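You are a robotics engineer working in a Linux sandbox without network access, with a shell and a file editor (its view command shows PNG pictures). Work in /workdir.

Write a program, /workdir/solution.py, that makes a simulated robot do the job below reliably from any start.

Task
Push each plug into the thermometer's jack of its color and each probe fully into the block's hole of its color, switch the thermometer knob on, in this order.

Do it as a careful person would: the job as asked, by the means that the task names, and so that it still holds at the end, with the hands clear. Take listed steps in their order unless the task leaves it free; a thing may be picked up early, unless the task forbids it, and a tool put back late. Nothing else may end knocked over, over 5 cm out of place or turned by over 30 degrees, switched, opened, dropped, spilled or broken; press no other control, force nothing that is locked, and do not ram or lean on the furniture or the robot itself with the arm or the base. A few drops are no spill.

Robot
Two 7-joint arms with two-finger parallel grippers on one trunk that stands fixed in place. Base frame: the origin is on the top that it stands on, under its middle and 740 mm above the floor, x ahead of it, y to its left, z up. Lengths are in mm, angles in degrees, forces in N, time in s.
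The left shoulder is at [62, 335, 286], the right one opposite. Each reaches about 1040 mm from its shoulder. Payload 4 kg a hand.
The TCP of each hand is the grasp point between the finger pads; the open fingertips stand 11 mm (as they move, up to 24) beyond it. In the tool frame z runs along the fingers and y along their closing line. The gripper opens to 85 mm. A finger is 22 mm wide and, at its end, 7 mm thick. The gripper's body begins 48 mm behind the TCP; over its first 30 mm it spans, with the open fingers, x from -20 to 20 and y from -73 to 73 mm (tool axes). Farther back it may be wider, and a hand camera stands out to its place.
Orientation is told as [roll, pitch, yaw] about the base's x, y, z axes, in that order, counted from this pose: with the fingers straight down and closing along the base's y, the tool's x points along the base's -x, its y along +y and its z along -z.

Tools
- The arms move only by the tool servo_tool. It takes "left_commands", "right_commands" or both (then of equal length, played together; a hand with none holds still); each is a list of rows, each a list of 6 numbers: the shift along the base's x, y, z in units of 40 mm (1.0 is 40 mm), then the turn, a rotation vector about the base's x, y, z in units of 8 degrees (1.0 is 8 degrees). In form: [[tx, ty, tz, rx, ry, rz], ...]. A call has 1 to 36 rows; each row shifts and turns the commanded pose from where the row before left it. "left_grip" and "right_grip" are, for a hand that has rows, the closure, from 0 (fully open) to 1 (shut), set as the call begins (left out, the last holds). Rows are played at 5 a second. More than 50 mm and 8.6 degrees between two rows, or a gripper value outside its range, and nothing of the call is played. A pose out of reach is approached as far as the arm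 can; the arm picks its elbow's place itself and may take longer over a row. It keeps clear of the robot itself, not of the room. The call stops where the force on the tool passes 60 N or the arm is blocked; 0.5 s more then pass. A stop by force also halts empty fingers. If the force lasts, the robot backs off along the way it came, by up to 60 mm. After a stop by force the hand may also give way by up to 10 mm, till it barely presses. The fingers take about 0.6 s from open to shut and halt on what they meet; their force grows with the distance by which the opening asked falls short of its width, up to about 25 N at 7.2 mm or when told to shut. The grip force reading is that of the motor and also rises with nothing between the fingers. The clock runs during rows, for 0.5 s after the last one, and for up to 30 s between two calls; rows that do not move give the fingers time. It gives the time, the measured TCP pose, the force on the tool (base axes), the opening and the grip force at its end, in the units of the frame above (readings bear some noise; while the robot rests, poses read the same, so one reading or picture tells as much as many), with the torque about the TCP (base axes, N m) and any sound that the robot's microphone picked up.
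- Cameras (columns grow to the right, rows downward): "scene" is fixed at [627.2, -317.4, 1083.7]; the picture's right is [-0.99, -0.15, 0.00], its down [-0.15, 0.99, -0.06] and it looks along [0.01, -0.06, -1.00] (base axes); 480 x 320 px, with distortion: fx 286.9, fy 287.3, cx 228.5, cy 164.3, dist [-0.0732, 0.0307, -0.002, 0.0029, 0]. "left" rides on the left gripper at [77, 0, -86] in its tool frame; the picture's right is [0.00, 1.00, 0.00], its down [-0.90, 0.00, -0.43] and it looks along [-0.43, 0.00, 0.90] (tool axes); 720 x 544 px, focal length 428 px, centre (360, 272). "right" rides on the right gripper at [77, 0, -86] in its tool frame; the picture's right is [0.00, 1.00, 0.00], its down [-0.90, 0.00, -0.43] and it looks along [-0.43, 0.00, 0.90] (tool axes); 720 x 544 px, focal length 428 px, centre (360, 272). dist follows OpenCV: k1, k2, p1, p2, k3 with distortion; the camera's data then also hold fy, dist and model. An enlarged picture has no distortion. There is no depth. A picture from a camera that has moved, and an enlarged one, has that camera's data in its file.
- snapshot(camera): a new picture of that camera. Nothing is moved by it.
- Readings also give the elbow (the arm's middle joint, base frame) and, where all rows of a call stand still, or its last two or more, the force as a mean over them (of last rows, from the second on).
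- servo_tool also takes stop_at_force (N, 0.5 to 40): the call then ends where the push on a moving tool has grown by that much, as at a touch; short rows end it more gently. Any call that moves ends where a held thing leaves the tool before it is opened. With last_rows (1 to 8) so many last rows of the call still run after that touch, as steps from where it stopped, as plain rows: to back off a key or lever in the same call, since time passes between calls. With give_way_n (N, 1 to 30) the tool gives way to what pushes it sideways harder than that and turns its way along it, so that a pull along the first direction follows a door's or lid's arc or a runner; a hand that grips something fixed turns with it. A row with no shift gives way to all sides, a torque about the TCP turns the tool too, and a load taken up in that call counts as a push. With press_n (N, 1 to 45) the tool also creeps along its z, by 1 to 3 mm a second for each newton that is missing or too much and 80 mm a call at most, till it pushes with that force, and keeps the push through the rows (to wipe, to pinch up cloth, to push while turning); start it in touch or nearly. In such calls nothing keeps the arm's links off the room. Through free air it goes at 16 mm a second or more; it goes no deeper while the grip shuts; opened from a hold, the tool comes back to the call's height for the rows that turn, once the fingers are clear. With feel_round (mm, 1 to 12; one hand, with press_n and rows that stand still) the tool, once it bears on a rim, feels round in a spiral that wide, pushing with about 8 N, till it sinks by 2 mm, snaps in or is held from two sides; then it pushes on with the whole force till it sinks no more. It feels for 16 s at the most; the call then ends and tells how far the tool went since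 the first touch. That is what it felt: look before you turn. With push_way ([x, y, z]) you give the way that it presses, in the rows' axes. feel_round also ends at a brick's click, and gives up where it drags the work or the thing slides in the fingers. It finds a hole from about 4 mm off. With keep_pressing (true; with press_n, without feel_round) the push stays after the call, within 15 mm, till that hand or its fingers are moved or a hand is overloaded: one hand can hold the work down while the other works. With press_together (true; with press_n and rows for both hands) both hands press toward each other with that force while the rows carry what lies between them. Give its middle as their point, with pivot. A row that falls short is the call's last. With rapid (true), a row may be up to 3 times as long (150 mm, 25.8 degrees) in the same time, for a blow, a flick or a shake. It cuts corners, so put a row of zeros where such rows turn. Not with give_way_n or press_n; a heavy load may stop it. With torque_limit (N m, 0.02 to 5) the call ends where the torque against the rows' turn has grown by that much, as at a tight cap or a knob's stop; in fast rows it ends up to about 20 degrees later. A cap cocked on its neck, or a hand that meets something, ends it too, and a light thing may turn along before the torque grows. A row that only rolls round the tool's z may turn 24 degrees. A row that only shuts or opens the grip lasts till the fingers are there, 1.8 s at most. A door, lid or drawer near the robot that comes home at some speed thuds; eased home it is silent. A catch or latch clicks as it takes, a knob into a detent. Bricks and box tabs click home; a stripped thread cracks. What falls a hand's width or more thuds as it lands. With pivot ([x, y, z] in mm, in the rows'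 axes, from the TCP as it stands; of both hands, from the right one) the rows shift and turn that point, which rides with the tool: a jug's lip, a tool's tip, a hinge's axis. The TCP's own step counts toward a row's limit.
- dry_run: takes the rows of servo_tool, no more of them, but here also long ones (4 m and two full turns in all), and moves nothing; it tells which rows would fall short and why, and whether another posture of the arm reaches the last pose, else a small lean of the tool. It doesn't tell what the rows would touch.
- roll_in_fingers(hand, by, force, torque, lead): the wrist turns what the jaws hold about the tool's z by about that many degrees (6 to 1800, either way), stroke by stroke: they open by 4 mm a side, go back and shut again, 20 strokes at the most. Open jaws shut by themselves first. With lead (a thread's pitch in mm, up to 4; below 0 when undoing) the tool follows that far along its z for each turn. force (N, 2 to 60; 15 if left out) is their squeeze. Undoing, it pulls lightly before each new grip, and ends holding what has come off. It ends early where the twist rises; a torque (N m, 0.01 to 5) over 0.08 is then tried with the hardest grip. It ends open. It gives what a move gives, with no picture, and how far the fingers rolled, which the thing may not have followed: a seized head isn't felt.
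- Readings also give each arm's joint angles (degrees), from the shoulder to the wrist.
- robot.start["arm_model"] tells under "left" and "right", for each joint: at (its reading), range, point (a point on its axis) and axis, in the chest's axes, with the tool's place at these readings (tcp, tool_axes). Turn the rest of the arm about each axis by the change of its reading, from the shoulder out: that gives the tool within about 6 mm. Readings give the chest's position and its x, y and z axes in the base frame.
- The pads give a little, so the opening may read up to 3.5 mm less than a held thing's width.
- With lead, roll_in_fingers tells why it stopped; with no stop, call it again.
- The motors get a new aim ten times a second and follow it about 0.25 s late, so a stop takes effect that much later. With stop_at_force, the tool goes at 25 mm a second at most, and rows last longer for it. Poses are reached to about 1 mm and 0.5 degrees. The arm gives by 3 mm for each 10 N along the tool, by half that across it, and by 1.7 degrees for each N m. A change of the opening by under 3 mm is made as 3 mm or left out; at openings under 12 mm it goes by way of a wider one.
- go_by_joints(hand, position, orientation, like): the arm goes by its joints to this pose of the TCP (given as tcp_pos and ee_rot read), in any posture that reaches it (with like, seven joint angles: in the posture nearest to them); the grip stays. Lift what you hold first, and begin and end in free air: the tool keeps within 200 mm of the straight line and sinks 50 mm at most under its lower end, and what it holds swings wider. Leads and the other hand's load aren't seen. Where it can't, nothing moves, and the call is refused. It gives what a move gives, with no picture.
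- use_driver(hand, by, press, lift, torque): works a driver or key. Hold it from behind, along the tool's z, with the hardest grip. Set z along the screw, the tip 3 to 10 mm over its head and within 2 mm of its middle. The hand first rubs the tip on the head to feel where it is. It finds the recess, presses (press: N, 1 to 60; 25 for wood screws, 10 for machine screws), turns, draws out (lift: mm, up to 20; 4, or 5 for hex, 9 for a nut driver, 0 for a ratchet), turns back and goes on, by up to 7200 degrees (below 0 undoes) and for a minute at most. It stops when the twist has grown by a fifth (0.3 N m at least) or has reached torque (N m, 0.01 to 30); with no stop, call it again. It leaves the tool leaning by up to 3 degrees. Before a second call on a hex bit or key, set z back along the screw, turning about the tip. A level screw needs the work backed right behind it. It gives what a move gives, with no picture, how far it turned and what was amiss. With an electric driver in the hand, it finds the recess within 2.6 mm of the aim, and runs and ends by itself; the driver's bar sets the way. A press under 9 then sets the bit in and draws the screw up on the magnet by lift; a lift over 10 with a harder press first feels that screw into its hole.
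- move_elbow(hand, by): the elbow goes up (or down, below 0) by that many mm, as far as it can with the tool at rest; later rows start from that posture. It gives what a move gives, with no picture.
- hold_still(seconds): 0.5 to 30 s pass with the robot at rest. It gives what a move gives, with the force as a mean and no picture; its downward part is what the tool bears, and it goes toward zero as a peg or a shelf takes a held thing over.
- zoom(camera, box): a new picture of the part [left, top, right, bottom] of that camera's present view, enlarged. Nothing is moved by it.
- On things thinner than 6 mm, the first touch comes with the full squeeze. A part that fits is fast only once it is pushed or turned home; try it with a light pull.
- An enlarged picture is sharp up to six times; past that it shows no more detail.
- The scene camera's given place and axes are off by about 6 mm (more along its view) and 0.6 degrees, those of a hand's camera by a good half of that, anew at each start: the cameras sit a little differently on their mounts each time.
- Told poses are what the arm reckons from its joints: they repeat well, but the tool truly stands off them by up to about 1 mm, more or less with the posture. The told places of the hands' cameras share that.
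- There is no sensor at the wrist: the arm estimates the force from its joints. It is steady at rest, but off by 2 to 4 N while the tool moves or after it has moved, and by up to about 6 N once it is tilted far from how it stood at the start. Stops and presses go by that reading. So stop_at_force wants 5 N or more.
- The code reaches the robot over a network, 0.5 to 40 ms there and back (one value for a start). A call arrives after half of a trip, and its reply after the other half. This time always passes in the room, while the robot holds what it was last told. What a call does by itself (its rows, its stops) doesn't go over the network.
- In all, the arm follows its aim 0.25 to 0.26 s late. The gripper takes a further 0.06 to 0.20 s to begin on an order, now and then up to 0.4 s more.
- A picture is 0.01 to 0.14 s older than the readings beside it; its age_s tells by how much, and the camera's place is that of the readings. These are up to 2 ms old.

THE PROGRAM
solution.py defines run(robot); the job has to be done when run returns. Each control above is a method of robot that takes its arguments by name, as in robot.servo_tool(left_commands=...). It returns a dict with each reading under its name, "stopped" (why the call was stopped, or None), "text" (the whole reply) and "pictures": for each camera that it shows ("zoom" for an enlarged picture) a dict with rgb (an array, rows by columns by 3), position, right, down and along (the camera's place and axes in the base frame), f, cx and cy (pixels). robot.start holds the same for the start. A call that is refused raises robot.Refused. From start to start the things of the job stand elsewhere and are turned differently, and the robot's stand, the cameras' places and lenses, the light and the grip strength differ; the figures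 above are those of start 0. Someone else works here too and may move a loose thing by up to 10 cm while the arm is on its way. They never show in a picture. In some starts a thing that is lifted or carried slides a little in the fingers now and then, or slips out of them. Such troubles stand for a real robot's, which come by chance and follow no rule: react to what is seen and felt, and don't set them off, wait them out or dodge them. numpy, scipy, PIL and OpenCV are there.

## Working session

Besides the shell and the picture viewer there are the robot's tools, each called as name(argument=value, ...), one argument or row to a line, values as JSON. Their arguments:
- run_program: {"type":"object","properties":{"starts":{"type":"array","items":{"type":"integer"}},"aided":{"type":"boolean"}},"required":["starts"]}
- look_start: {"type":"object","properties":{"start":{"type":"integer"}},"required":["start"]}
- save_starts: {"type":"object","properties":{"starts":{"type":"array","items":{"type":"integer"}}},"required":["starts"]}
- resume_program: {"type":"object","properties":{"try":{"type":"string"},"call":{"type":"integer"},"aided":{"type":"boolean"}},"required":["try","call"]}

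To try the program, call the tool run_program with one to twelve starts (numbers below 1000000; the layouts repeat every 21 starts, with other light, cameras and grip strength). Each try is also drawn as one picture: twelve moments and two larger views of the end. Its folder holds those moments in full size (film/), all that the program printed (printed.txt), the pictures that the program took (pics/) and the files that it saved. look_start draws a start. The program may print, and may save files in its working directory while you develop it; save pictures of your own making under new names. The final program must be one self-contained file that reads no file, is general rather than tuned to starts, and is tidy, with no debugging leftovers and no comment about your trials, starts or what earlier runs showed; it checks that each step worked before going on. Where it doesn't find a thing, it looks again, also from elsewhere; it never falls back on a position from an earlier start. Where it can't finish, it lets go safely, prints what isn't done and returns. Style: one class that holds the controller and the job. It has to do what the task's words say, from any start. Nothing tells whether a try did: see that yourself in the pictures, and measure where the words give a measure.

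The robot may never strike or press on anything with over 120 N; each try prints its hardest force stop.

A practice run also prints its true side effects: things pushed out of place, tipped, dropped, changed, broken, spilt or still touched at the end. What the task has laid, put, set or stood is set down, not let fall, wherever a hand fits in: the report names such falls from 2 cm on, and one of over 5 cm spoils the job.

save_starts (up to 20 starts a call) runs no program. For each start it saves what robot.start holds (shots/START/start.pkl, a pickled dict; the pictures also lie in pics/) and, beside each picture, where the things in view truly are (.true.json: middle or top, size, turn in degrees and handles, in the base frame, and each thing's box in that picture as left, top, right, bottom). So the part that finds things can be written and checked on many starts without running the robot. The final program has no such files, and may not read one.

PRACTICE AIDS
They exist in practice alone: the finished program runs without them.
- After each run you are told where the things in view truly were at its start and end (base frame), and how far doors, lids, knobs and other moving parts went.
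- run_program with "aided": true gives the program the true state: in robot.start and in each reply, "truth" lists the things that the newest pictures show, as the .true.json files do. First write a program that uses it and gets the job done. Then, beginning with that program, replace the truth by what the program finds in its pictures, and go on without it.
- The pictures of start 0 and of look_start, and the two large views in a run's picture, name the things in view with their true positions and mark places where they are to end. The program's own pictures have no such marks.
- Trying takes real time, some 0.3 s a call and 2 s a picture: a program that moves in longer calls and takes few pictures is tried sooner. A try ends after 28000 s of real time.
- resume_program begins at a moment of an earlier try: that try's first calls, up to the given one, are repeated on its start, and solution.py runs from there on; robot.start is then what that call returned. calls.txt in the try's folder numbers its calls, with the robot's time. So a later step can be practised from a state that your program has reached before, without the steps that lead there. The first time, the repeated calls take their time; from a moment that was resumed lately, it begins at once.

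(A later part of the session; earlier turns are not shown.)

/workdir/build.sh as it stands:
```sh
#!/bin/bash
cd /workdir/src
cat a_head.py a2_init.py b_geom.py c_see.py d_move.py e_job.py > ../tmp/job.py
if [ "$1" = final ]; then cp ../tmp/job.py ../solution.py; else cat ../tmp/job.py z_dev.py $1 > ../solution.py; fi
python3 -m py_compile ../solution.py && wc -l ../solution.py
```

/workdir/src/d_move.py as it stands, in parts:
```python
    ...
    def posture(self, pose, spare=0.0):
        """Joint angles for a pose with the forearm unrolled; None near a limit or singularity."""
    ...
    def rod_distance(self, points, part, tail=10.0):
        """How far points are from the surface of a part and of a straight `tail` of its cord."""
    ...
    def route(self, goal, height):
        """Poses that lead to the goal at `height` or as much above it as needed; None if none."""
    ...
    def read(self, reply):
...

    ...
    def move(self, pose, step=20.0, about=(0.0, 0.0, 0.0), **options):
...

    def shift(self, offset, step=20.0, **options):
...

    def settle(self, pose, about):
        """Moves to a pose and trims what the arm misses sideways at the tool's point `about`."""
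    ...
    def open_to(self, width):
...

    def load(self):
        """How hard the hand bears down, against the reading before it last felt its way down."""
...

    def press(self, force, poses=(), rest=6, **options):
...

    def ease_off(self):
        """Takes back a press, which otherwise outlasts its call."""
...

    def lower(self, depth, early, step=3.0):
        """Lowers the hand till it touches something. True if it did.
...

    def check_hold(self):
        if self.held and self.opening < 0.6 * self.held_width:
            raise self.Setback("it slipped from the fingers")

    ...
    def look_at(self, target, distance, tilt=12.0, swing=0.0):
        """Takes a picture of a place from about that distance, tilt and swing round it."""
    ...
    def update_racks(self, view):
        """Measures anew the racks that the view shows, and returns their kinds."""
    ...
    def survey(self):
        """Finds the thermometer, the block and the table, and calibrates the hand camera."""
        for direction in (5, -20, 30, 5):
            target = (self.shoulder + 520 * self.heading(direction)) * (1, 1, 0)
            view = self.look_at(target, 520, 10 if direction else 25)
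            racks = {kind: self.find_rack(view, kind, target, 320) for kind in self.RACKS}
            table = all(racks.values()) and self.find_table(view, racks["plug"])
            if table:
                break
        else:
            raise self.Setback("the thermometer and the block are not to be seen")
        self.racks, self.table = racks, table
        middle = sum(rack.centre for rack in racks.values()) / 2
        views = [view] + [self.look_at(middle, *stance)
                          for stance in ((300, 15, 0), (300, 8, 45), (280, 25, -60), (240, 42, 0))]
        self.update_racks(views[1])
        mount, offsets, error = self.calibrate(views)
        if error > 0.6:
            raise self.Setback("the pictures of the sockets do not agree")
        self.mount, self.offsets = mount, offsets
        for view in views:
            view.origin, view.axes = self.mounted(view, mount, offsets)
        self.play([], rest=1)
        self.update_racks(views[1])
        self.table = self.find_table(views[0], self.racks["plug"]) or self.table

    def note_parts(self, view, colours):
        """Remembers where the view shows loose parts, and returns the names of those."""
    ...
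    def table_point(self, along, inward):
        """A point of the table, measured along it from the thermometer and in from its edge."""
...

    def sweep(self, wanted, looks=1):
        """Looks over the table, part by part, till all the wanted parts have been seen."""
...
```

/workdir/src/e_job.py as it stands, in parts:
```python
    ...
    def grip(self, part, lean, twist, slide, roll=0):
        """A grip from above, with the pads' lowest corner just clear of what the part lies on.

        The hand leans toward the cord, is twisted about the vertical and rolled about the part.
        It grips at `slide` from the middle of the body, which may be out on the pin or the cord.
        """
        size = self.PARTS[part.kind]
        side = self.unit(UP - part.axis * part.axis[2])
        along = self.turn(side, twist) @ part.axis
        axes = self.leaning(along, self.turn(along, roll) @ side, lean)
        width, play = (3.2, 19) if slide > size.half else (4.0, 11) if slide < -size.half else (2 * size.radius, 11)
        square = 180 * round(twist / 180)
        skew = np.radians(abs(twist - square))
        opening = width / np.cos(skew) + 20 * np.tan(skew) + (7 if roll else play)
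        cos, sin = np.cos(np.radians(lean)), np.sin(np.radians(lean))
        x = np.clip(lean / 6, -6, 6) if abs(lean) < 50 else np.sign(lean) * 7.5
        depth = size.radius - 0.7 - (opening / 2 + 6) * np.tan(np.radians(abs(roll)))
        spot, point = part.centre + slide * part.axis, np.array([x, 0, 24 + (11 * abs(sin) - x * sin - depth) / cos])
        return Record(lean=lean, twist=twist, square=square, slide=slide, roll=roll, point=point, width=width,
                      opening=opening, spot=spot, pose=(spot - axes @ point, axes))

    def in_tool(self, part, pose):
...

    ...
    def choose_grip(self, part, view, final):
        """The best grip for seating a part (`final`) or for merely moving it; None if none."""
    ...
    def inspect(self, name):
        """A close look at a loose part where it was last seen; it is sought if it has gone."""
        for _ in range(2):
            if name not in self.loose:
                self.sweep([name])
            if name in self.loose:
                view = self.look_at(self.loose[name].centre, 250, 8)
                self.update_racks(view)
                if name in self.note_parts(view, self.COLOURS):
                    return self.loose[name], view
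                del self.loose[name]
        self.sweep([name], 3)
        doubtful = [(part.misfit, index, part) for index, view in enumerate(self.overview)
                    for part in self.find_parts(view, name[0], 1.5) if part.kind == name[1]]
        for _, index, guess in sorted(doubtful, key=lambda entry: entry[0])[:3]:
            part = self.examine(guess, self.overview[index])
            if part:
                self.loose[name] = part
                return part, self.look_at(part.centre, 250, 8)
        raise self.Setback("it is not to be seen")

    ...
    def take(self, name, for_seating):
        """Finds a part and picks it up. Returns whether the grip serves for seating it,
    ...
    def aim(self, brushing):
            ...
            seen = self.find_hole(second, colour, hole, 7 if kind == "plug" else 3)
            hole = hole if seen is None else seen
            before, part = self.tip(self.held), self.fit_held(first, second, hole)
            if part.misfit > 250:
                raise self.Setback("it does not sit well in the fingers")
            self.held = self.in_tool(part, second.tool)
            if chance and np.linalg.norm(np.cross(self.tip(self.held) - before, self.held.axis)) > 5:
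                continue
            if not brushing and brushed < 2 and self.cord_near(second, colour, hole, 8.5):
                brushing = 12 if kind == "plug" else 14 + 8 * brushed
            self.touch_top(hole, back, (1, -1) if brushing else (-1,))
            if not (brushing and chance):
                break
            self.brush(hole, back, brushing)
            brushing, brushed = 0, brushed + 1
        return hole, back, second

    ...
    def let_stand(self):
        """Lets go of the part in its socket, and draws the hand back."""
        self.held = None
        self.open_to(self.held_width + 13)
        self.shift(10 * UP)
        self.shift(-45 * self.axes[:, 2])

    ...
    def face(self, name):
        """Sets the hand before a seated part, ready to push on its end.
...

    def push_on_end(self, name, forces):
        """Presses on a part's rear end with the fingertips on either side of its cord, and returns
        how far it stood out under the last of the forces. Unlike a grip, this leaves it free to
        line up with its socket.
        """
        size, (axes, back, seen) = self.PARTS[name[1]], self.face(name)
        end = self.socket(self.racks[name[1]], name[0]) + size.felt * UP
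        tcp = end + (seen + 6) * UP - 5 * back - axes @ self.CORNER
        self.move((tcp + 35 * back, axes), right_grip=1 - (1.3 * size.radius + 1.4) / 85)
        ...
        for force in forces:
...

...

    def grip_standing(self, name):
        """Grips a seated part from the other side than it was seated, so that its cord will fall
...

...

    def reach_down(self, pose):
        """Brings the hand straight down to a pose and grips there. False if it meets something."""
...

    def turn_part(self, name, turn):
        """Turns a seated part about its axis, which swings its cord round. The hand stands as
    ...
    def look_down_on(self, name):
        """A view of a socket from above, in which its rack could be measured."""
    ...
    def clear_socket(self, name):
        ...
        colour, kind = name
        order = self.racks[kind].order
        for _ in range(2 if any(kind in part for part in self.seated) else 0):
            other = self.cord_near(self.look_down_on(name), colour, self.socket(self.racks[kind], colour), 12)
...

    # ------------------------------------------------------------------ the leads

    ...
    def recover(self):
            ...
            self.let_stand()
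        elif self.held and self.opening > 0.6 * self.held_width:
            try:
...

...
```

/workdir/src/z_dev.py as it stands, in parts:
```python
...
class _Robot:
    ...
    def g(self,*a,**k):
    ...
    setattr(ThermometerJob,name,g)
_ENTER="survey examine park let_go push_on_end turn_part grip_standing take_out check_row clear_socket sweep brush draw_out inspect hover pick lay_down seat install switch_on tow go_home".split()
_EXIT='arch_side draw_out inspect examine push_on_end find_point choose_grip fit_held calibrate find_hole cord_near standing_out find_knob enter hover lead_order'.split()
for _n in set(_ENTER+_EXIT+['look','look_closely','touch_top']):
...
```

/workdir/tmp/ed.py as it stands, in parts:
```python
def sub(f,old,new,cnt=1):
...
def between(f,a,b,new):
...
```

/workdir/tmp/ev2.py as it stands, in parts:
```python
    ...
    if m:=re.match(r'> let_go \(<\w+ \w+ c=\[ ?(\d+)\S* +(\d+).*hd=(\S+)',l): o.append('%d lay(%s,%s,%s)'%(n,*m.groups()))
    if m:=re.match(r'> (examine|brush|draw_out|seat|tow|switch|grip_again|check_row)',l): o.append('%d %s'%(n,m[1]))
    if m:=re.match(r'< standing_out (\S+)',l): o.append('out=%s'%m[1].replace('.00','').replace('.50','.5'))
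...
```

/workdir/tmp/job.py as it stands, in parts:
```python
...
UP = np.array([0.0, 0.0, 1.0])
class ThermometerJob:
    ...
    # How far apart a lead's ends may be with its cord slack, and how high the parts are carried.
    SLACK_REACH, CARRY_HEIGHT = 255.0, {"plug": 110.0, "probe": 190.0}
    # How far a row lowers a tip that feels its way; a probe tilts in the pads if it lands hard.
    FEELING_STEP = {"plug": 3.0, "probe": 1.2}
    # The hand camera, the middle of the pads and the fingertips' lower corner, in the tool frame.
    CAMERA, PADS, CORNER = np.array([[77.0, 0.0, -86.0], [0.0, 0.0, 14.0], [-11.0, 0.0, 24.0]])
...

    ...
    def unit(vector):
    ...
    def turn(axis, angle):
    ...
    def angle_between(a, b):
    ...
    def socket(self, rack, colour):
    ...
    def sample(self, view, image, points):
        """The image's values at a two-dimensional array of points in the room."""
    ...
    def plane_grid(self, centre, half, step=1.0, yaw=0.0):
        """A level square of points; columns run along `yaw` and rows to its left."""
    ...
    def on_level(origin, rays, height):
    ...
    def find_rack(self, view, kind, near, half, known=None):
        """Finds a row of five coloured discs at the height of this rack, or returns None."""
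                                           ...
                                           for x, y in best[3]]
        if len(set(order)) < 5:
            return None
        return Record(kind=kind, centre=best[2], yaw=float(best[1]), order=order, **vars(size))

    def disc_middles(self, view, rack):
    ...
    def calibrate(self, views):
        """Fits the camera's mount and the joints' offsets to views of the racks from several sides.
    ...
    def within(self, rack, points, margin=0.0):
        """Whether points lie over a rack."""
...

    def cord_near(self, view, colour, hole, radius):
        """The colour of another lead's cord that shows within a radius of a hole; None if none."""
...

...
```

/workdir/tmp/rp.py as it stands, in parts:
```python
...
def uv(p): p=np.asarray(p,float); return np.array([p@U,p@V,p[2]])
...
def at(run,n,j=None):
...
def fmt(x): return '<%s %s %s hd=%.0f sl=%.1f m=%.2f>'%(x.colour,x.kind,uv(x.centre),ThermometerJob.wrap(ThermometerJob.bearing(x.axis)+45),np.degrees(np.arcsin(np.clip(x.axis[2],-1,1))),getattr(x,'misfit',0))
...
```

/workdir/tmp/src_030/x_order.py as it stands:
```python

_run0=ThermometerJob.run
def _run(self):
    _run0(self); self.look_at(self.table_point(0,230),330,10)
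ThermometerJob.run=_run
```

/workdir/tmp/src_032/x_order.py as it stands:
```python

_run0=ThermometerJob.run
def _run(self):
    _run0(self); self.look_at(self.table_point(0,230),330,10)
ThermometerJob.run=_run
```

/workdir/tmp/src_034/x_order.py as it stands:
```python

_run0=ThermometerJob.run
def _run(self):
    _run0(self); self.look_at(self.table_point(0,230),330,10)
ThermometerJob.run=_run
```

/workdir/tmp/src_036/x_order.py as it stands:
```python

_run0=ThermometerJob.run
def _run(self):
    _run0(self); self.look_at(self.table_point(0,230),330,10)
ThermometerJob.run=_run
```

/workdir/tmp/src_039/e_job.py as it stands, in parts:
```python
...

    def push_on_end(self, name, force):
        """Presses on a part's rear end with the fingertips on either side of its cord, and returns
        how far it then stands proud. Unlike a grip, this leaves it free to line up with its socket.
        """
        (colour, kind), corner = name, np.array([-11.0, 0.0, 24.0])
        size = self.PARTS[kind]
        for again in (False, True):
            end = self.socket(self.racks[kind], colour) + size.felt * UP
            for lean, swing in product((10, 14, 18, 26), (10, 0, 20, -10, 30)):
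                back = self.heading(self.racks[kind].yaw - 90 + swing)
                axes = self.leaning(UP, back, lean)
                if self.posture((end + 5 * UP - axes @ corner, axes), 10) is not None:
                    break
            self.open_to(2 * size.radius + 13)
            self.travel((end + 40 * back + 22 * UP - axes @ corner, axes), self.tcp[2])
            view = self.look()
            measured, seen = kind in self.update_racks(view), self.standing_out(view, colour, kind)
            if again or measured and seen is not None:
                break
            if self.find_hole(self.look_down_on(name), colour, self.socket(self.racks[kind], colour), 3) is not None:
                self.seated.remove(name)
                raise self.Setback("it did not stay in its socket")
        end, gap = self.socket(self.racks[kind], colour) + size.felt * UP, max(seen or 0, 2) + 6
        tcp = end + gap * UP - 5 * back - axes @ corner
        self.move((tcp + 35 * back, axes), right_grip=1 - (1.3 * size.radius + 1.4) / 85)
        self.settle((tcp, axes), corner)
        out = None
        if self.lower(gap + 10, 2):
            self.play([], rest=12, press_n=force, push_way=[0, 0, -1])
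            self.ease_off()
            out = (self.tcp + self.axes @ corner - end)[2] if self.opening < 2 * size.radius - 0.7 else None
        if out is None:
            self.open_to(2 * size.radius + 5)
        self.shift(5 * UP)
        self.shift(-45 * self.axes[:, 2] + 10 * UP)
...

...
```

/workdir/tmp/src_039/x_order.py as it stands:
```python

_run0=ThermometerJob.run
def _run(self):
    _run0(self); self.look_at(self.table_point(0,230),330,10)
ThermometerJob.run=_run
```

```bash
cd /workdir; export PYTHONPATH=$PYTHONPATH:tmp; cp -r src tmp/src_042; cat > tmp/e43.py <<'E'
from ed import *
# survey: read the rows from the view that shows them best
sub(C,'''        if len(set(order)) < 5:
            return None
        return Record(kind=kind, centre=best[2], yaw=float(best[1]), order=order, **vars(size))''',
'''        if len(set(order)) < 5:
            return None
        return Record(kind=kind, centre=best[2], yaw=float(best[1]), order=order, **vars(size),
                      faintest=min(discs[name][y, x] for name, (x, y) in zip(order, best[3])))''')
sub(D,'''        self.update_racks(views[1])
        mount, offsets, error = self.calibrate(views)
        if error > 0.6:''','''        for kind, rack in racks.items():
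            found = filter(None, (self.find_rack(view, kind, rack.centre, 60) for view in views))
            self.racks[kind] = max(found, key=lambda seen: seen.faintest)
        mount, offsets, error = self.calibrate(views)
        if error > 0.6 or min(rack.faintest for rack in self.racks.values()) < 0.4:''')
# push on end
between(J,'    def push_on_end(','    def grip_standing(','''    def push_on_end(self, name, force):
        """Presses on a part's rear end with the fingertips on either side of its cord, which unlike
        a grip leaves it free to line up with its socket. Returns how far it then stands out, or
        None if the fingertips missed it.
        """
        size, (axes, back, seen) = self.PARTS[name[1]], self.face(name)
        end = self.socket(self.racks[name[1]], name[0]) + size.felt * UP
        tcp, out = end + (seen + 6) * UP - 5 * back - axes @ self.CORNER, -np.inf
        self.move((tcp + 35 * back, axes), right_grip=1 - (1.3 * size.radius + 1.4) / 85)
        self.settle((tcp, axes), self.CORNER)
        if self.lower((self.tcp + self.axes @ self.CORNER - end)[2] + 10, 2):
            self.press(force, rest=12)
            out = (self.tcp + self.axes @ self.CORNER - end)[2] + 0.06 * (self.load() - 5)
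            self.ease_off()
        missed = out < -2.5 or self.opening > 2 * size.radius - 0.7
        self.let_stand()
        return None if missed else out

    def comes_home(self, name):
        """Pushes a seated part, harder the second time, and feels for its end. True once it is fully in."""
        self.home.discard(name)
        for force in (None if self.snapped else 20, 30):
            if force:
                self.push_on_end(name, force)
            for _ in range(2):
                out = self.push_on_end(name, 9)
                if out is not None:
                    break
            if out is not None and out < 1.4:
                self.home.add(name)
                return True
        return False

''')
sub(J,'''        self.held = None
        self.open_to(self.held_width + 13)
        self.shift(10 * UP)''','''        self.held = None
        self.open_to(27)
        self.shift(10 * UP)''')
# cords near a hole
between(C,'    def cord_near(','\0','''    def cords_near(self, view, colour, hole, inner, outer):
        """The colours of other leads that show between two distances from a hole."""
        grid = self.plane_grid(hole + 1.5 * UP, outer + 0.5, 0.5)
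        distance = np.linalg.norm(grid - hole, axis=2)
        ring = grid[(inner <= distance) & (distance < outer)][None]
        return {name for name, mask in view.masks.items()
                if name != colour and np.sum(self.sample(view, mask * view.open, ring) > 0.7) > 30}

''') if 0 else None
s=open(C).read(); i=s.index('    def cord_near(')
open(C,'w').write(s[:i]+'''    def cords_near(self, view, colour, hole, inner, outer):
        """The colours of other leads that show between two distances from a hole."""
        grid = self.plane_grid(hole + 1.5 * UP, outer + 0.5, 0.5)
        distance = np.linalg.norm(grid - hole, axis=2)
        ring = grid[(inner <= distance) & (distance < outer)][None]
        return {name for name, mask in view.masks.items()
                if name != colour and np.sum(self.sample(view, mask * view.open, ring) > 0.7) > 30}

''')
sub(J,'self.cord_near(second, colour, hole, 8.5)','self.cords_near(second, colour, hole, 0, 8.5)')
between(J,'''        order = self.racks[kind].order
        for _ in range(2 if any''','''    # ------------------------------------------------------------------ the leads''','''        order, turns = self.racks[kind].order, Counter()
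        for _ in range(3 if any(kind in part for part in self.seated) else 0):
            view, hole = self.look_down_on(name), self.socket(self.racks[kind], colour)
            # Glare can discolour a disc, but a cord also shows beside it.
            across = self.cords_near(view, colour, hole, 0, 12) & self.cords_near(view, colour, hole, 15.5, 21)
            other = next((other for other in sorted(across) if (other, kind) in self.seated and turns[other] < 2), None)
            if other is None:
                return
            turns[other] += 1
            self.turn_part((other, kind), -80 if kind == "plug" or order.index(other) < order.index(colour) else 80)

''')
# cord grip
sub(J,'(3.2, 19) if slide > size.half','(2.4, 19) if slide > size.half')
sub(D,'''        if self.held and self.opening < 0.6 * self.held_width:
            raise''','''        if self.held and not self.holding():
            raise''')
sub(D,'''    def check_hold(self):''','''    def holding(self):
        return bool(self.held) and self.opening > 0.6 * self.held_width - 1.1

    def check_hold(self):''')
sub(J,'elif self.held and self.opening > 0.6 * self.held_width:','elif self.holding():')
sub(Z,'cord_near','cords_near')
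E
python3 tmp/e43.py && ./build.sh x_order.py && cat tmp/t86.py && python3 tmp/t86.py
```

```text
1774 ../solution.py
from rp import *
ims=[]; seen=set()
for run in sorted(glob.glob('runs/03[67]*'),reverse=True):
    run=run[5:]; k=int(run[9:])%21
    if k in seen: continue
    L=open(f'runs/{run}/log.txt').read().split('\n'); i=next(i for i,l in enumerate(L) if l.startswith('< lead_order'))
    ns=[int(re.match(r' +#(\d+)',x)[1]) for x in L[:i] if 'snapshot' in x]; a=next(i for i,l in enumerate(L) if l.startswith('> sweep'))
    n=[int(re.match(r' +#(\d+)',x)[1]) for x in L[a:i] if 'snapshot' in x][1]
    seen.add(k); j,v=at(run,n)
    u,w=np.meshgrid(np.arange(810,1130,1/.72),np.arange(400,60,-1/.72))
    im=cv2.convertScaleAbs(j.sample(v,v.raw,u[...,None]*U+w[...,None]*V+2*UP)[:,:,::-1].copy(),alpha=1.45); cv2.putText(im,f'{k}:{run[9:]} '+''.join(c[0] for c in re.findall(r'\w+',L[i][12:])),(3,12),0,0.45,(0,255,255),1); ims.append((k,im))
out([i for _,i in sorted(ims,key=lambda e:e[0])],7)
```

View /workdir/tmp/a.png

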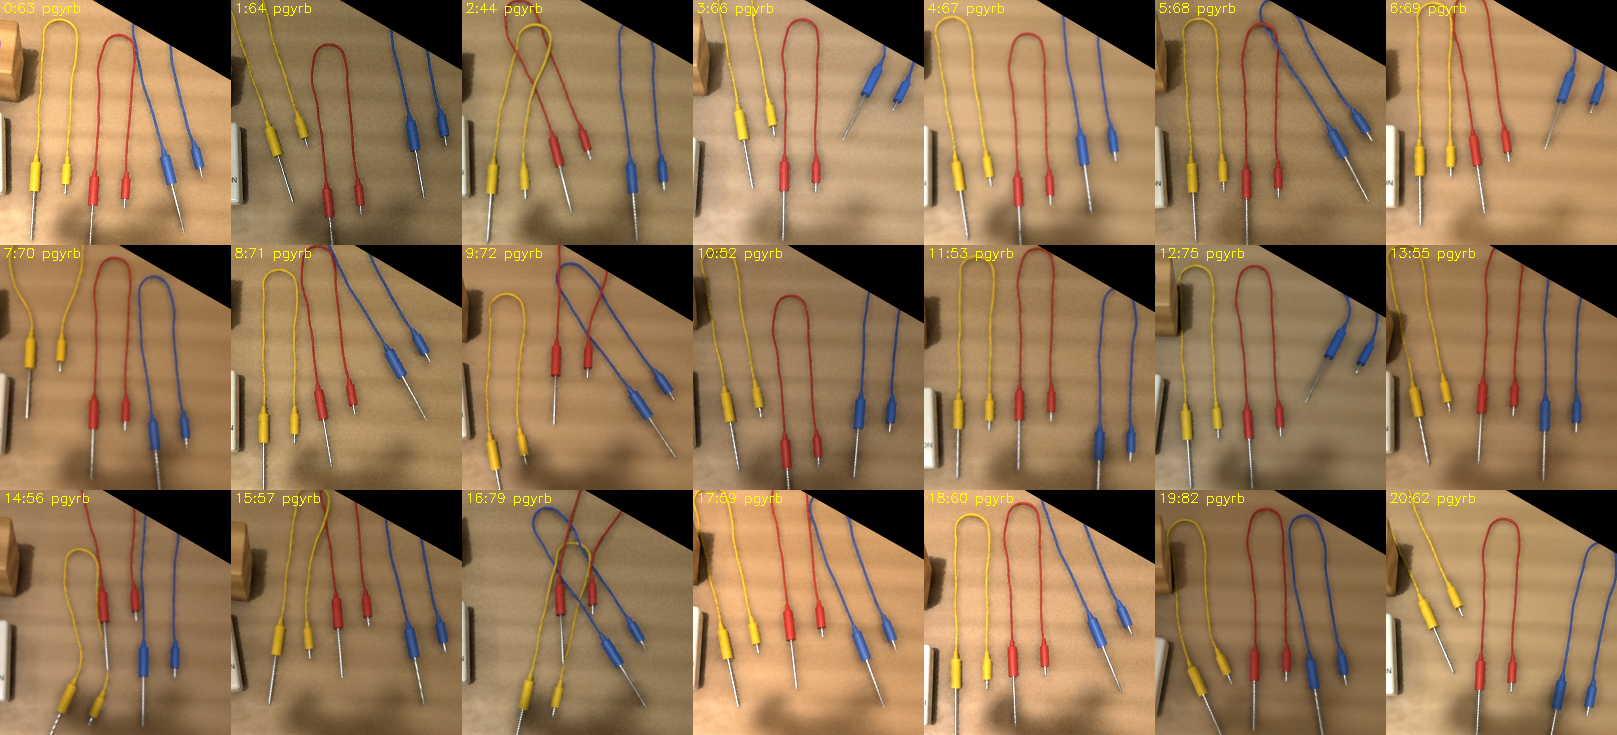

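```bash
cd /workdir; export PYTHONPATH=$PYTHONPATH:tmp; cat > tmp/t94.py <<'E'
from rp import *
def meets(self, view, colour, others, middle):
    grid = self.plane_grid(middle * (1, 1, 0) + 3 * UP, 140)
    rays = self.unit(grid - view.origin)
    bare = ~np.any([self.within(rack, self.on_level(view.origin, rays, rack.top), 3) for rack in self.racks.values()], 0)
    shown = {name: bare & (self.sample(view, mask * view.open, grid) > 0.55) for name, mask in view.masks.items()}
    near = cv2.dilate(shown[colour].astype(np.uint8), np.ones((7, 7), np.uint8))
    return {name: int(np.sum(near * shown[name])) for name in others}
seen=set(); R=[]
for run in sorted(glob.glob('runs/03[67]*'),reverse=True):
    run=run[5:]; k=int(run[9:])%21
    L=open(f'runs/{run}/log.txt').read().split('\n'); i=next(i for i,l in enumerate(L) if l.startswith('< lead_order'))
    a=next(i for i,l in enumerate(L) if l.startswith('> sweep'))
    ns=[int(re.match(r' +#(\d+)',x)[1]) for x in L[a:i] if 'snapshot' in x]
    o=[]
    for n,cs in ((ns[0],['purple']),(ns[1],['yellow','red'])):
        j,v=at(run,n); j.note_parts(v,cs)
        for c in cs:
            p=j.loose.get((c,'plug'))
            order='purple green yellow red blue'.split()
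            o.append((c[0],p and {a[0]:b for a,b in meets(j,v,c,order[order.index(c)+1:],p.centre+110*p.axis).items() if b}))
    R.append((k,run,o))
for r in sorted(R): print(*r)
print(j.upper,j.fore,j.hand)
E
python3 tmp/t94.py
```

```text
0 037_start63 [('p', {}), ('y', {}), ('r', {'b': 39})]
1 037_start64 [('p', {}), ('y', {}), ('r', {})]
2 036_start44 [('p', {}), ('y', {'r': 10}), ('r', {})]
3 037_start66 [('p', {}), ('y', {}), ('r', {})]
4 037_start67 [('p', {}), ('y', {}), ('r', {})]
5 036_start47 [('p', {}), ('y', {}), ('r', {'b': 24})]
5 037_start68 [('p', {}), ('y', {}), ('r', {'b': 45})]
6 037_start69 [('p', {}), ('y', {'r': 45}), ('r', {})]
7 037_start70 [('p', {}), ('y', {}), ('r', {})]
8 036_start50 [('p', {}), ('y', {}), ('r', {'b': 27})]
8 037_start71 [('p', {}), ('y', {}), ('r', {'b': 43})]
9 037_start72 [('p', {}), ('y', {}), ('r', {'b': 21})]
10 036_start52 [('p', {}), ('y', {}), ('r', {})]
11 036_start53 [('p', {}), ('y', {}), ('r', {})]
12 037_start75 [('p', {}), ('y', {}), ('r', {})]
13 036_start55 [('p', {}), ('y', {}), ('r', {})]
14 036_start56 [('p', {}), ('y', {'r': 51}), ('r', {'b': 3})]
15 036_start57 [('p', {}), ('y', {'r': 23}), ('r', {})]
16 037_start79 [('p', {}), ('y', {'r': 57, 'b': 14}), ('r', {'b': 23})]
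17 036_start59 [('p', {'g': 134}), ('y', {}), ('r', {'b': 27})]
18 036_start60 [('p', {}), ('y', {}), ('r', {})]
19 036_start61 [('p', {'g': 97}), ('y', {}), ('r', {})]
19 037_start82 [('p', {'g': 140}), ('y', {}), ('r', {})]
20 036_start62 [('p', {}), ('y', {}), ('r', {})]
420.81222653340296 314.426986755272 309.5004038769578
```

```bash
cd /workdir; export PYTHONPATH=$PYTHONPATH:tmp; python3 - <<'E'
s=open('tmp/t94.py').read()
s=s.replace('''    return {name: int(np.sum(near * shown[name])) for name in others}''','''    hull = cv2.fillConvexPoly(np.zeros(bare.shape, np.uint8), cv2.convexHull(cv2.findNonZero(shown[colour].astype(np.uint8))), 1)
    inner = cv2.erode(hull, np.ones((11, 11), np.uint8))
    return {name: (int(np.sum(near * shown[name])), int(np.sum(inner * shown[name]))) for name in others}''').replace('.items() if b}','.items() if any(b)}')
open('tmp/t94.py','w').write(s)
E
python3 tmp/t94.py
```

```text
0 037_start63 [('p', {}), ('y', {}), ('r', {'b': (39, 0)})]
1 037_start64 [('p', {}), ('y', {}), ('r', {})]
2 036_start44 [('p', {}), ('y', {'r': (10, 28)}), ('r', {})]
3 037_start66 [('p', {}), ('y', {}), ('r', {})]
4 037_start67 [('p', {}), ('y', {}), ('r', {})]
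5 036_start47 [('p', {}), ('y', {}), ('r', {'b': (24, 32)})]
5 037_start68 [('p', {}), ('y', {}), ('r', {'b': (45, 43)})]
6 037_start69 [('p', {}), ('y', {'r': (45, 0)}), ('r', {})]
7 037_start70 [('p', {}), ('y', {}), ('r', {})]
8 036_start50 [('p', {}), ('y', {}), ('r', {'b': (27, 0)})]
8 037_start71 [('p', {}), ('y', {}), ('r', {'b': (43, 0)})]
9 037_start72 [('p', {}), ('y', {}), ('r', {'b': (21, 217)})]
10 036_start52 [('p', {}), ('y', {}), ('r', {})]
11 036_start53 [('p', {}), ('y', {}), ('r', {})]
12 037_start75 [('p', {}), ('y', {}), ('r', {})]
13 036_start55 [('p', {}), ('y', {}), ('r', {})]
14 036_start56 [('p', {}), ('y', {'r': (51, 0)}), ('r', {'b': (3, 0)})]
15 036_start57 [('p', {}), ('y', {'r': (23, 55)}), ('r', {})]
16 037_start79 [('p', {}), ('y', {'r': (57, 663), 'b': (14, 94)}), ('r', {'b': (23, 185)})]
17 036_start59 [('p', {'g': (134, 60)}), ('y', {}), ('r', {'b': (27, 0)})]
18 036_start60 [('p', {}), ('y', {}), ('r', {})]
19 036_start61 [('p', {'g': (97, 630)}), ('y', {}), ('r', {})]
19 037_start82 [('p', {'g': (140, 638)}), ('y', {}), ('r', {})]
20 036_start62 [('p', {}), ('y', {}), ('r', {})]
420.81222653340296 314.426986755272 309.5004038769578
```

```bash
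cd /workdir; export PYTHONPATH=$PYTHONPATH:tmp; cat > tmp/e44.py <<'E'
from ed import *
s=open(C).read()
open(C,'w').write(s+'''    def crosses(self, view, colour, others, middle):
        """Whether one of some other leads reaches into the loop in which a loose lead lies."""
        grid = self.plane_grid(middle * (1, 1, 0) + 3 * UP, 140)
        rays = self.unit(grid - view.origin)
        bare = ~np.any([self.within(rack, self.on_level(view.origin, rays, rack.top), 3)
                        for rack in self.racks.values()], 0)
        own, *foreign = (np.uint8(bare & (self.sample(view, view.masks[name] * view.open, grid) > 0.55))
                         for name in (colour, *others))
        if not own.any():
            return False
        loop = cv2.fillConvexPoly(np.zeros_like(own), cv2.convexHull(cv2.findNonZero(own)), 1)
        inside, beside = cv2.erode(loop, np.ones((11, 11))), cv2.dilate(own, np.ones((9, 9)))
        return any(np.sum(inside & other) > 10 and np.any(beside & other) for other in foreign)

''')
sub(J,'''    def reach_down(self, pose):''','''    def entangled(self, name):
        """Whether a plug's lead may be linked with another that still lies loose."""
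        others = [colour for colour in self.COLOURS if colour != name[0] and (colour, "plug") not in self.seated]
        if name[1] != "plug" or name in self.sources or not others:
            return False
        plug = self.inspect(name)[0]
        middle = plug.centre + 110 * plug.axis
        return self.crosses(self.look_at(middle, 330, 8), name[0], others, middle)

    def lift_clear(self):
        """Lifts a lead by its held plug till it hangs free of the others, and lays its probe back
        on top of them: the needle touches down near the table's edge and tips over inward."""
        plug = self.sources[self.held.colour, "plug"]
        probe = self.loose.pop((self.held.colour, "probe"), plug)

        def crowding(along):
            lane = np.array([self.table_point(along, inward) for inward in range(30, 220, 10)])
            return (abs(along - was) / 5 + 99 * any(self.within(rack, lane, 30).any() for rack in self.racks.values())
                    + sum(max(0, 35 - self.rod_distance(lane, other).min()) for other in self.loose.values()))

        was = (probe.centre - self.racks["plug"].centre) @ self.table.along
        along = min(was + np.arange(-40, 41, 10), key=crowding)
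        points = [plug.centre + 80 * plug.axis + self.HANGING * UP] + [
            self.table_point(along, inward) + share * self.HANGING * UP for inward, share in ((30, 1), (210, 0.8), (300, 0.3))]
        for point in points:
            outward = self.unit((point - self.shoulder) * (1, 1, 0))
            hinge = np.cross(self.axes[:, 2], outward)
            for draw, share in product((0, 40, 80, 120), np.linspace(0, 1, 6)):
                axes = self.turn(self.unit(hinge), share * self.angle_between(self.axes[:, 2], outward)) @ self.axes
                pose = point - draw * outward - axes @ self.held.centre, axes
                if self.posture(pose, 10) is not None and self.route(pose, 0):
                    self.travel(pose)
                    break

    def reach_down(self, pose):''')
sub(J,'''        self.sweep([name])
        for _ in range(4):
            final = self.take(name, True)
            if final:
                return
''','''        self.sweep([name])
        entangled = self.entangled(name)
        for _ in range(4):
            final = self.take(name, True)
            if entangled and final is not None:
                self.lift_clear()
                entangled = False
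            if final:
                return
''')
sub(H,'''    SLACK_REACH, CARRY_HEIGHT = 255.0, {"plug": 110.0, "probe": 190.0}
''','''    SLACK_REACH, CARRY_HEIGHT = 255.0, {"plug": 110.0, "probe": 190.0}
    # The height from which a whole lead hangs clear of the table.
    HANGING = 515.0
''')
sub(Z,'_ENTER="survey','_ENTER="lift_clear survey')
sub(Z,"_EXIT='arch_side","_EXIT='entangled arch_side")
E
python3 tmp/e44.py && ./build.sh x_order.py; sed -i 's/(examine|brush|draw_out|seat|tow|switch|grip_again|check_row)/(examine|brush|draw_out|seat|tow|switch|lift_clear|check_row)/' tmp/ev2.py
cat > tmp/t95.py <<'E'
from rp import *
for run,cs in (('037_start68',['red']),('037_start79',['yellow','red']),('036_start44',['yellow']),('037_start82',['purple']),('037_start72',['red']),('036_start57',['yellow']),('036_start59',['purple'])):
    L=open(f'runs/{run}/log.txt').read().split('\n'); i=next(i for i,l in enumerate(L) if l.startswith('< lead_order'))
    a=next(i for i,l in enumerate(L) if l.startswith('> sweep'))
    ns=[int(re.match(r' +#(\d+)',x)[1]) for x in L[a:i] if 'snapshot' in x]
    for c in cs:
        j,v=at(run,ns[0]); j.note_parts(v,j.COLOURS); lo=j.loose
        j,v=at(run,ns[1]); j.loose=lo; j.note_parts(v,j.COLOURS)
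        if c=='purple': v=at(run,ns[0])[1]
        p=j.loose.pop((c,'plug')); g=j.choose_grip(p,v,True) or j.choose_grip(p,v,False)
        j.tcp,j.axes=g.pose[0]+45*UP,g.pose[1]; j.held=j.in_tool(p,g.pose); j.opening=12; j.sources={(c,'plug'):p}
        print(run,c,fmt(p),g.lean,g.twist)
        def travel(goal,h=0):
            r=j.route(goal,h); j.tcp,j.axes=goal; print('   ',len(r),uv(goal[0]),'z',uv(goal[1][:,2]*10),'cord',uv(goal[1]@j.held.axis*10),j.posture(goal).round())
        j.travel=travel; j.lift_clear()
E
python3 tmp/t95.py
```

```text
1828 ../solution.py
037_start68 red <red plug [979.3 153.1   6. ] hd=92 sl=0.0 m=0.05> -35 -15
    24 [962.8 222.7 534.4] z [ 6.6  6.3 -4. ] cord [1.8 9.2 3.6] [-36.  33. -32.  57.   0.  28.  40.]
    12 [932.   20.8 528.4] z [ 6.6  6.3 -4. ] cord [1.8 9.2 3.6] [-83.  32. -70.  76.   0.  29.  55.]
    12 [931.3 200.8 425.4] z [ 6.6  6.3 -4. ] cord [1.8 9.2 3.6] [-46.  32. -40.  82.   0.   7.  44.]
    15 [930.9 290.8 167.9] z [ 6.6  6.3 -4. ] cord [1.8 9.2 3.6] [-29.  57. -29.  88.   0. -25.  48.]
037_start79 yellow <yellow plug [940.8 112.8   6. ] hd=77 sl=-0.0 m=0.05> -20 0
    24 [944.2 181.7 533.9] z [ 6.9  5.4 -4.9] cord [2.4 8.2 5.2] [-32.  27. -22.  59.   0.  35.  44.]
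    10 [884.2  21.1 527.9] z [ 6.9  5.4 -4.9] cord [2.4 8.2 5.2] [-84.  21. -68.  82.   0.  32.  54.]
    12 [884.  201.1 424.9] z [ 6.9  5.4 -4.9] cord [2.4 8.2 5.2] [-27.  23. -18.  86.   0.  12.  40.]
    15 [883.8 291.1 167.4] z [ 6.9  5.4 -4.9] cord [2.4 8.2 5.2] [ -6.  48.   1.  94.   0. -22.  31.]
037_start79 red <red plug [989.2 255.1   6. ] hd=92 sl=-0.0 m=0.06> -45 -15
    24 [973.3 322.  533.5] z [ 6.1  7.2 -3.3] cord [2.2 9.2 3.4] [-26.  42. -30.  45.   0.  28.  36.]
    16 [951.9  17.3 527.5] z [ 6.1  7.2 -3.3] cord [2.2 9.2 3.4] [-83.  40. -76.  73.   0.  30.  57.]
    12 [951.7 197.3 424.5] z [ 6.1  7.2 -3.3] cord [2.2 9.2 3.4] [-56.  41. -55.  80.   0.   6.  50.]
    15 [951.6 287.3 167. ] z [ 6.1  7.2 -3.3] cord [2.2 9.2 3.4] [-45.  70. -54.  84.   0. -22.  69.]
036_start44 yellow <yellow plug [896.2 151.7   6. ] hd=93 sl=0.0 m=0.05> 0 0
    24 [879.5 223.  532. ] z [ 6.7  4.6 -5.9] cord [-2.3  8.8  4.2] [-11.  24.  -0.  58.   0.  44.  59.]
    12 [849.3  22.1 526. ] z [ 6.7  4.6 -5.9] cord [-2.3  8.8  4.2] [-81.  14. -62.  81.   0.  40.  74.]
    12 [849.4 202.1 423. ] z [ 6.7  4.6 -5.9] cord [-2.3  8.8  4.2] [-11.  19.  -0.  85.   0.  22.  59.]
    15 [849.5 292.1 165.5] z [ 6.7  4.6 -5.9] cord [-2.3  8.8  4.2] [  7.  45.  14.  95.   0. -12.  46.]
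037_start82 purple <purple plug [538.4 185.    6. ] hd=108 sl=0.0 m=0.06> 33 0
    24 [501.3 256.8 541.6] z [ 5.2  1.6 -8.4] cord [-6.5  6.6  3.7] [72. 23. 66. 55.  0. 89. 61.]
    13 [507.2  27.3 535.6] z [ 5.2  1.6 -8.4] cord [-6.5  6.6  3.7] [140.  22. 149.  86.   0.  81.  80.]
    12 [507.1 207.3 432.6] z [ 5.2  1.6 -8.4] cord [-6.5  6.6  3.7] [96. 21. 88. 87.  0. 66. 60.]
    15 [507.  297.3 175.1] z [ 5.2  1.6 -8.4] cord [-6.5  6.6  3.7] [ 67.  39.  48. 102.   0.  31.  42.]
037_start72 red <red plug [983.4 244.    6. ] hd=88 sl=0.0 m=0.07> -35 -15
    24 [973.  312.6 534.4] z [ 6.4  6.6 -3.9] cord [1.8 9.  4. ] [-22.  41. -22.  41.   0.  34.  33.]
    16 [925.8  21.4 528.4] z [ 6.4  6.6 -3.9] cord [1.8 9.  4. ] [-84.  34. -73.  77.   0.  30.  53.]
    12 [926.  201.4 425.4] z [ 6.4  6.6 -3.9] cord [1.8 9.  4. ] [-50.  34. -46.  83.   0.   7.  43.]
    15 [926.  291.4 167.9] z [ 6.4  6.6 -3.9] cord [1.8 9.  4. ] [-34.  59. -37.  89.   0. -25.  52.]
036_start57 yellow <yellow plug [916.6 193.5   6. ] hd=94 sl=-0.0 m=0.06> -20 0
    24 [897.1 262.3 533.9] z [ 5.9  6.3 -5. ] cord [0.2 8.9 4.5] [-27.  29. -24.  57.   0.  38.  53.]
    14 [862.8  21.2 527.9] z [ 5.9  6.3 -5. ] cord [0.2 8.9 4.5] [-91.  26. -78.  80.   0.  38.  70.]
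    12 [861.7 201.2 424.9] z [ 5.9  6.3 -5. ] cord [0.2 8.9 4.5] [-46.  25. -41.  87.   0.  15.  58.]
    15 [861.2 291.2 167.4] z [ 5.9  6.3 -5. ] cord [0.2 8.9 4.5] [-23.  49. -22.  97.   0. -21.  59.]
036_start59 purple <purple plug [532.5 132.5   6. ] hd=105 sl=-0.0 m=0.05> 33 0
    24 [498.7 206.  541.6] z [ 5.3  1.3 -8.4] cord [-6.2  6.9  3.7] [86. 20. 83. 63.  0. 87. 62.]
    11 [500.2  25.  535.6] z [ 5.3  1.3 -8.4] cord [-6.2  6.9  3.7] [138.  23. 147.  86.   0.  82.  78.]
    12 [499.8 205.  432.6] z [ 5.3  1.3 -8.4] cord [-6.2  6.9  3.7] [96. 22. 88. 86.  0. 68. 57.]
    15 [499.6 295.  175.1] z [ 5.3  1.3 -8.4] cord [-6.2  6.9  3.7] [ 69.  40.  49. 102.   0.  33.  39.]
```

```bash
cd /workdir; cat > src/x_plugs.py <<'E'

_lift0,_travel0,_row0=ThermometerJob.lift_clear,ThermometerJob.travel,ThermometerJob.check_row
def _lift(self):
    self._film=True
    try: _lift0(self)
    finally: self._film=False
def _travel(self,*a):
    _travel0(self,*a)
    if getattr(self,'_film',0): self.robot.snapshot(camera='scene')
def _row(self,kind):
    _row0(self,kind); self.sweep([],2); raise KeyError('stop')
ThermometerJob.lift_clear,ThermometerJob.travel,ThermometerJob.check_row=_lift,_travel,_row
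E
./build.sh x_plugs.py
```

```text
1835 ../solution.py
```

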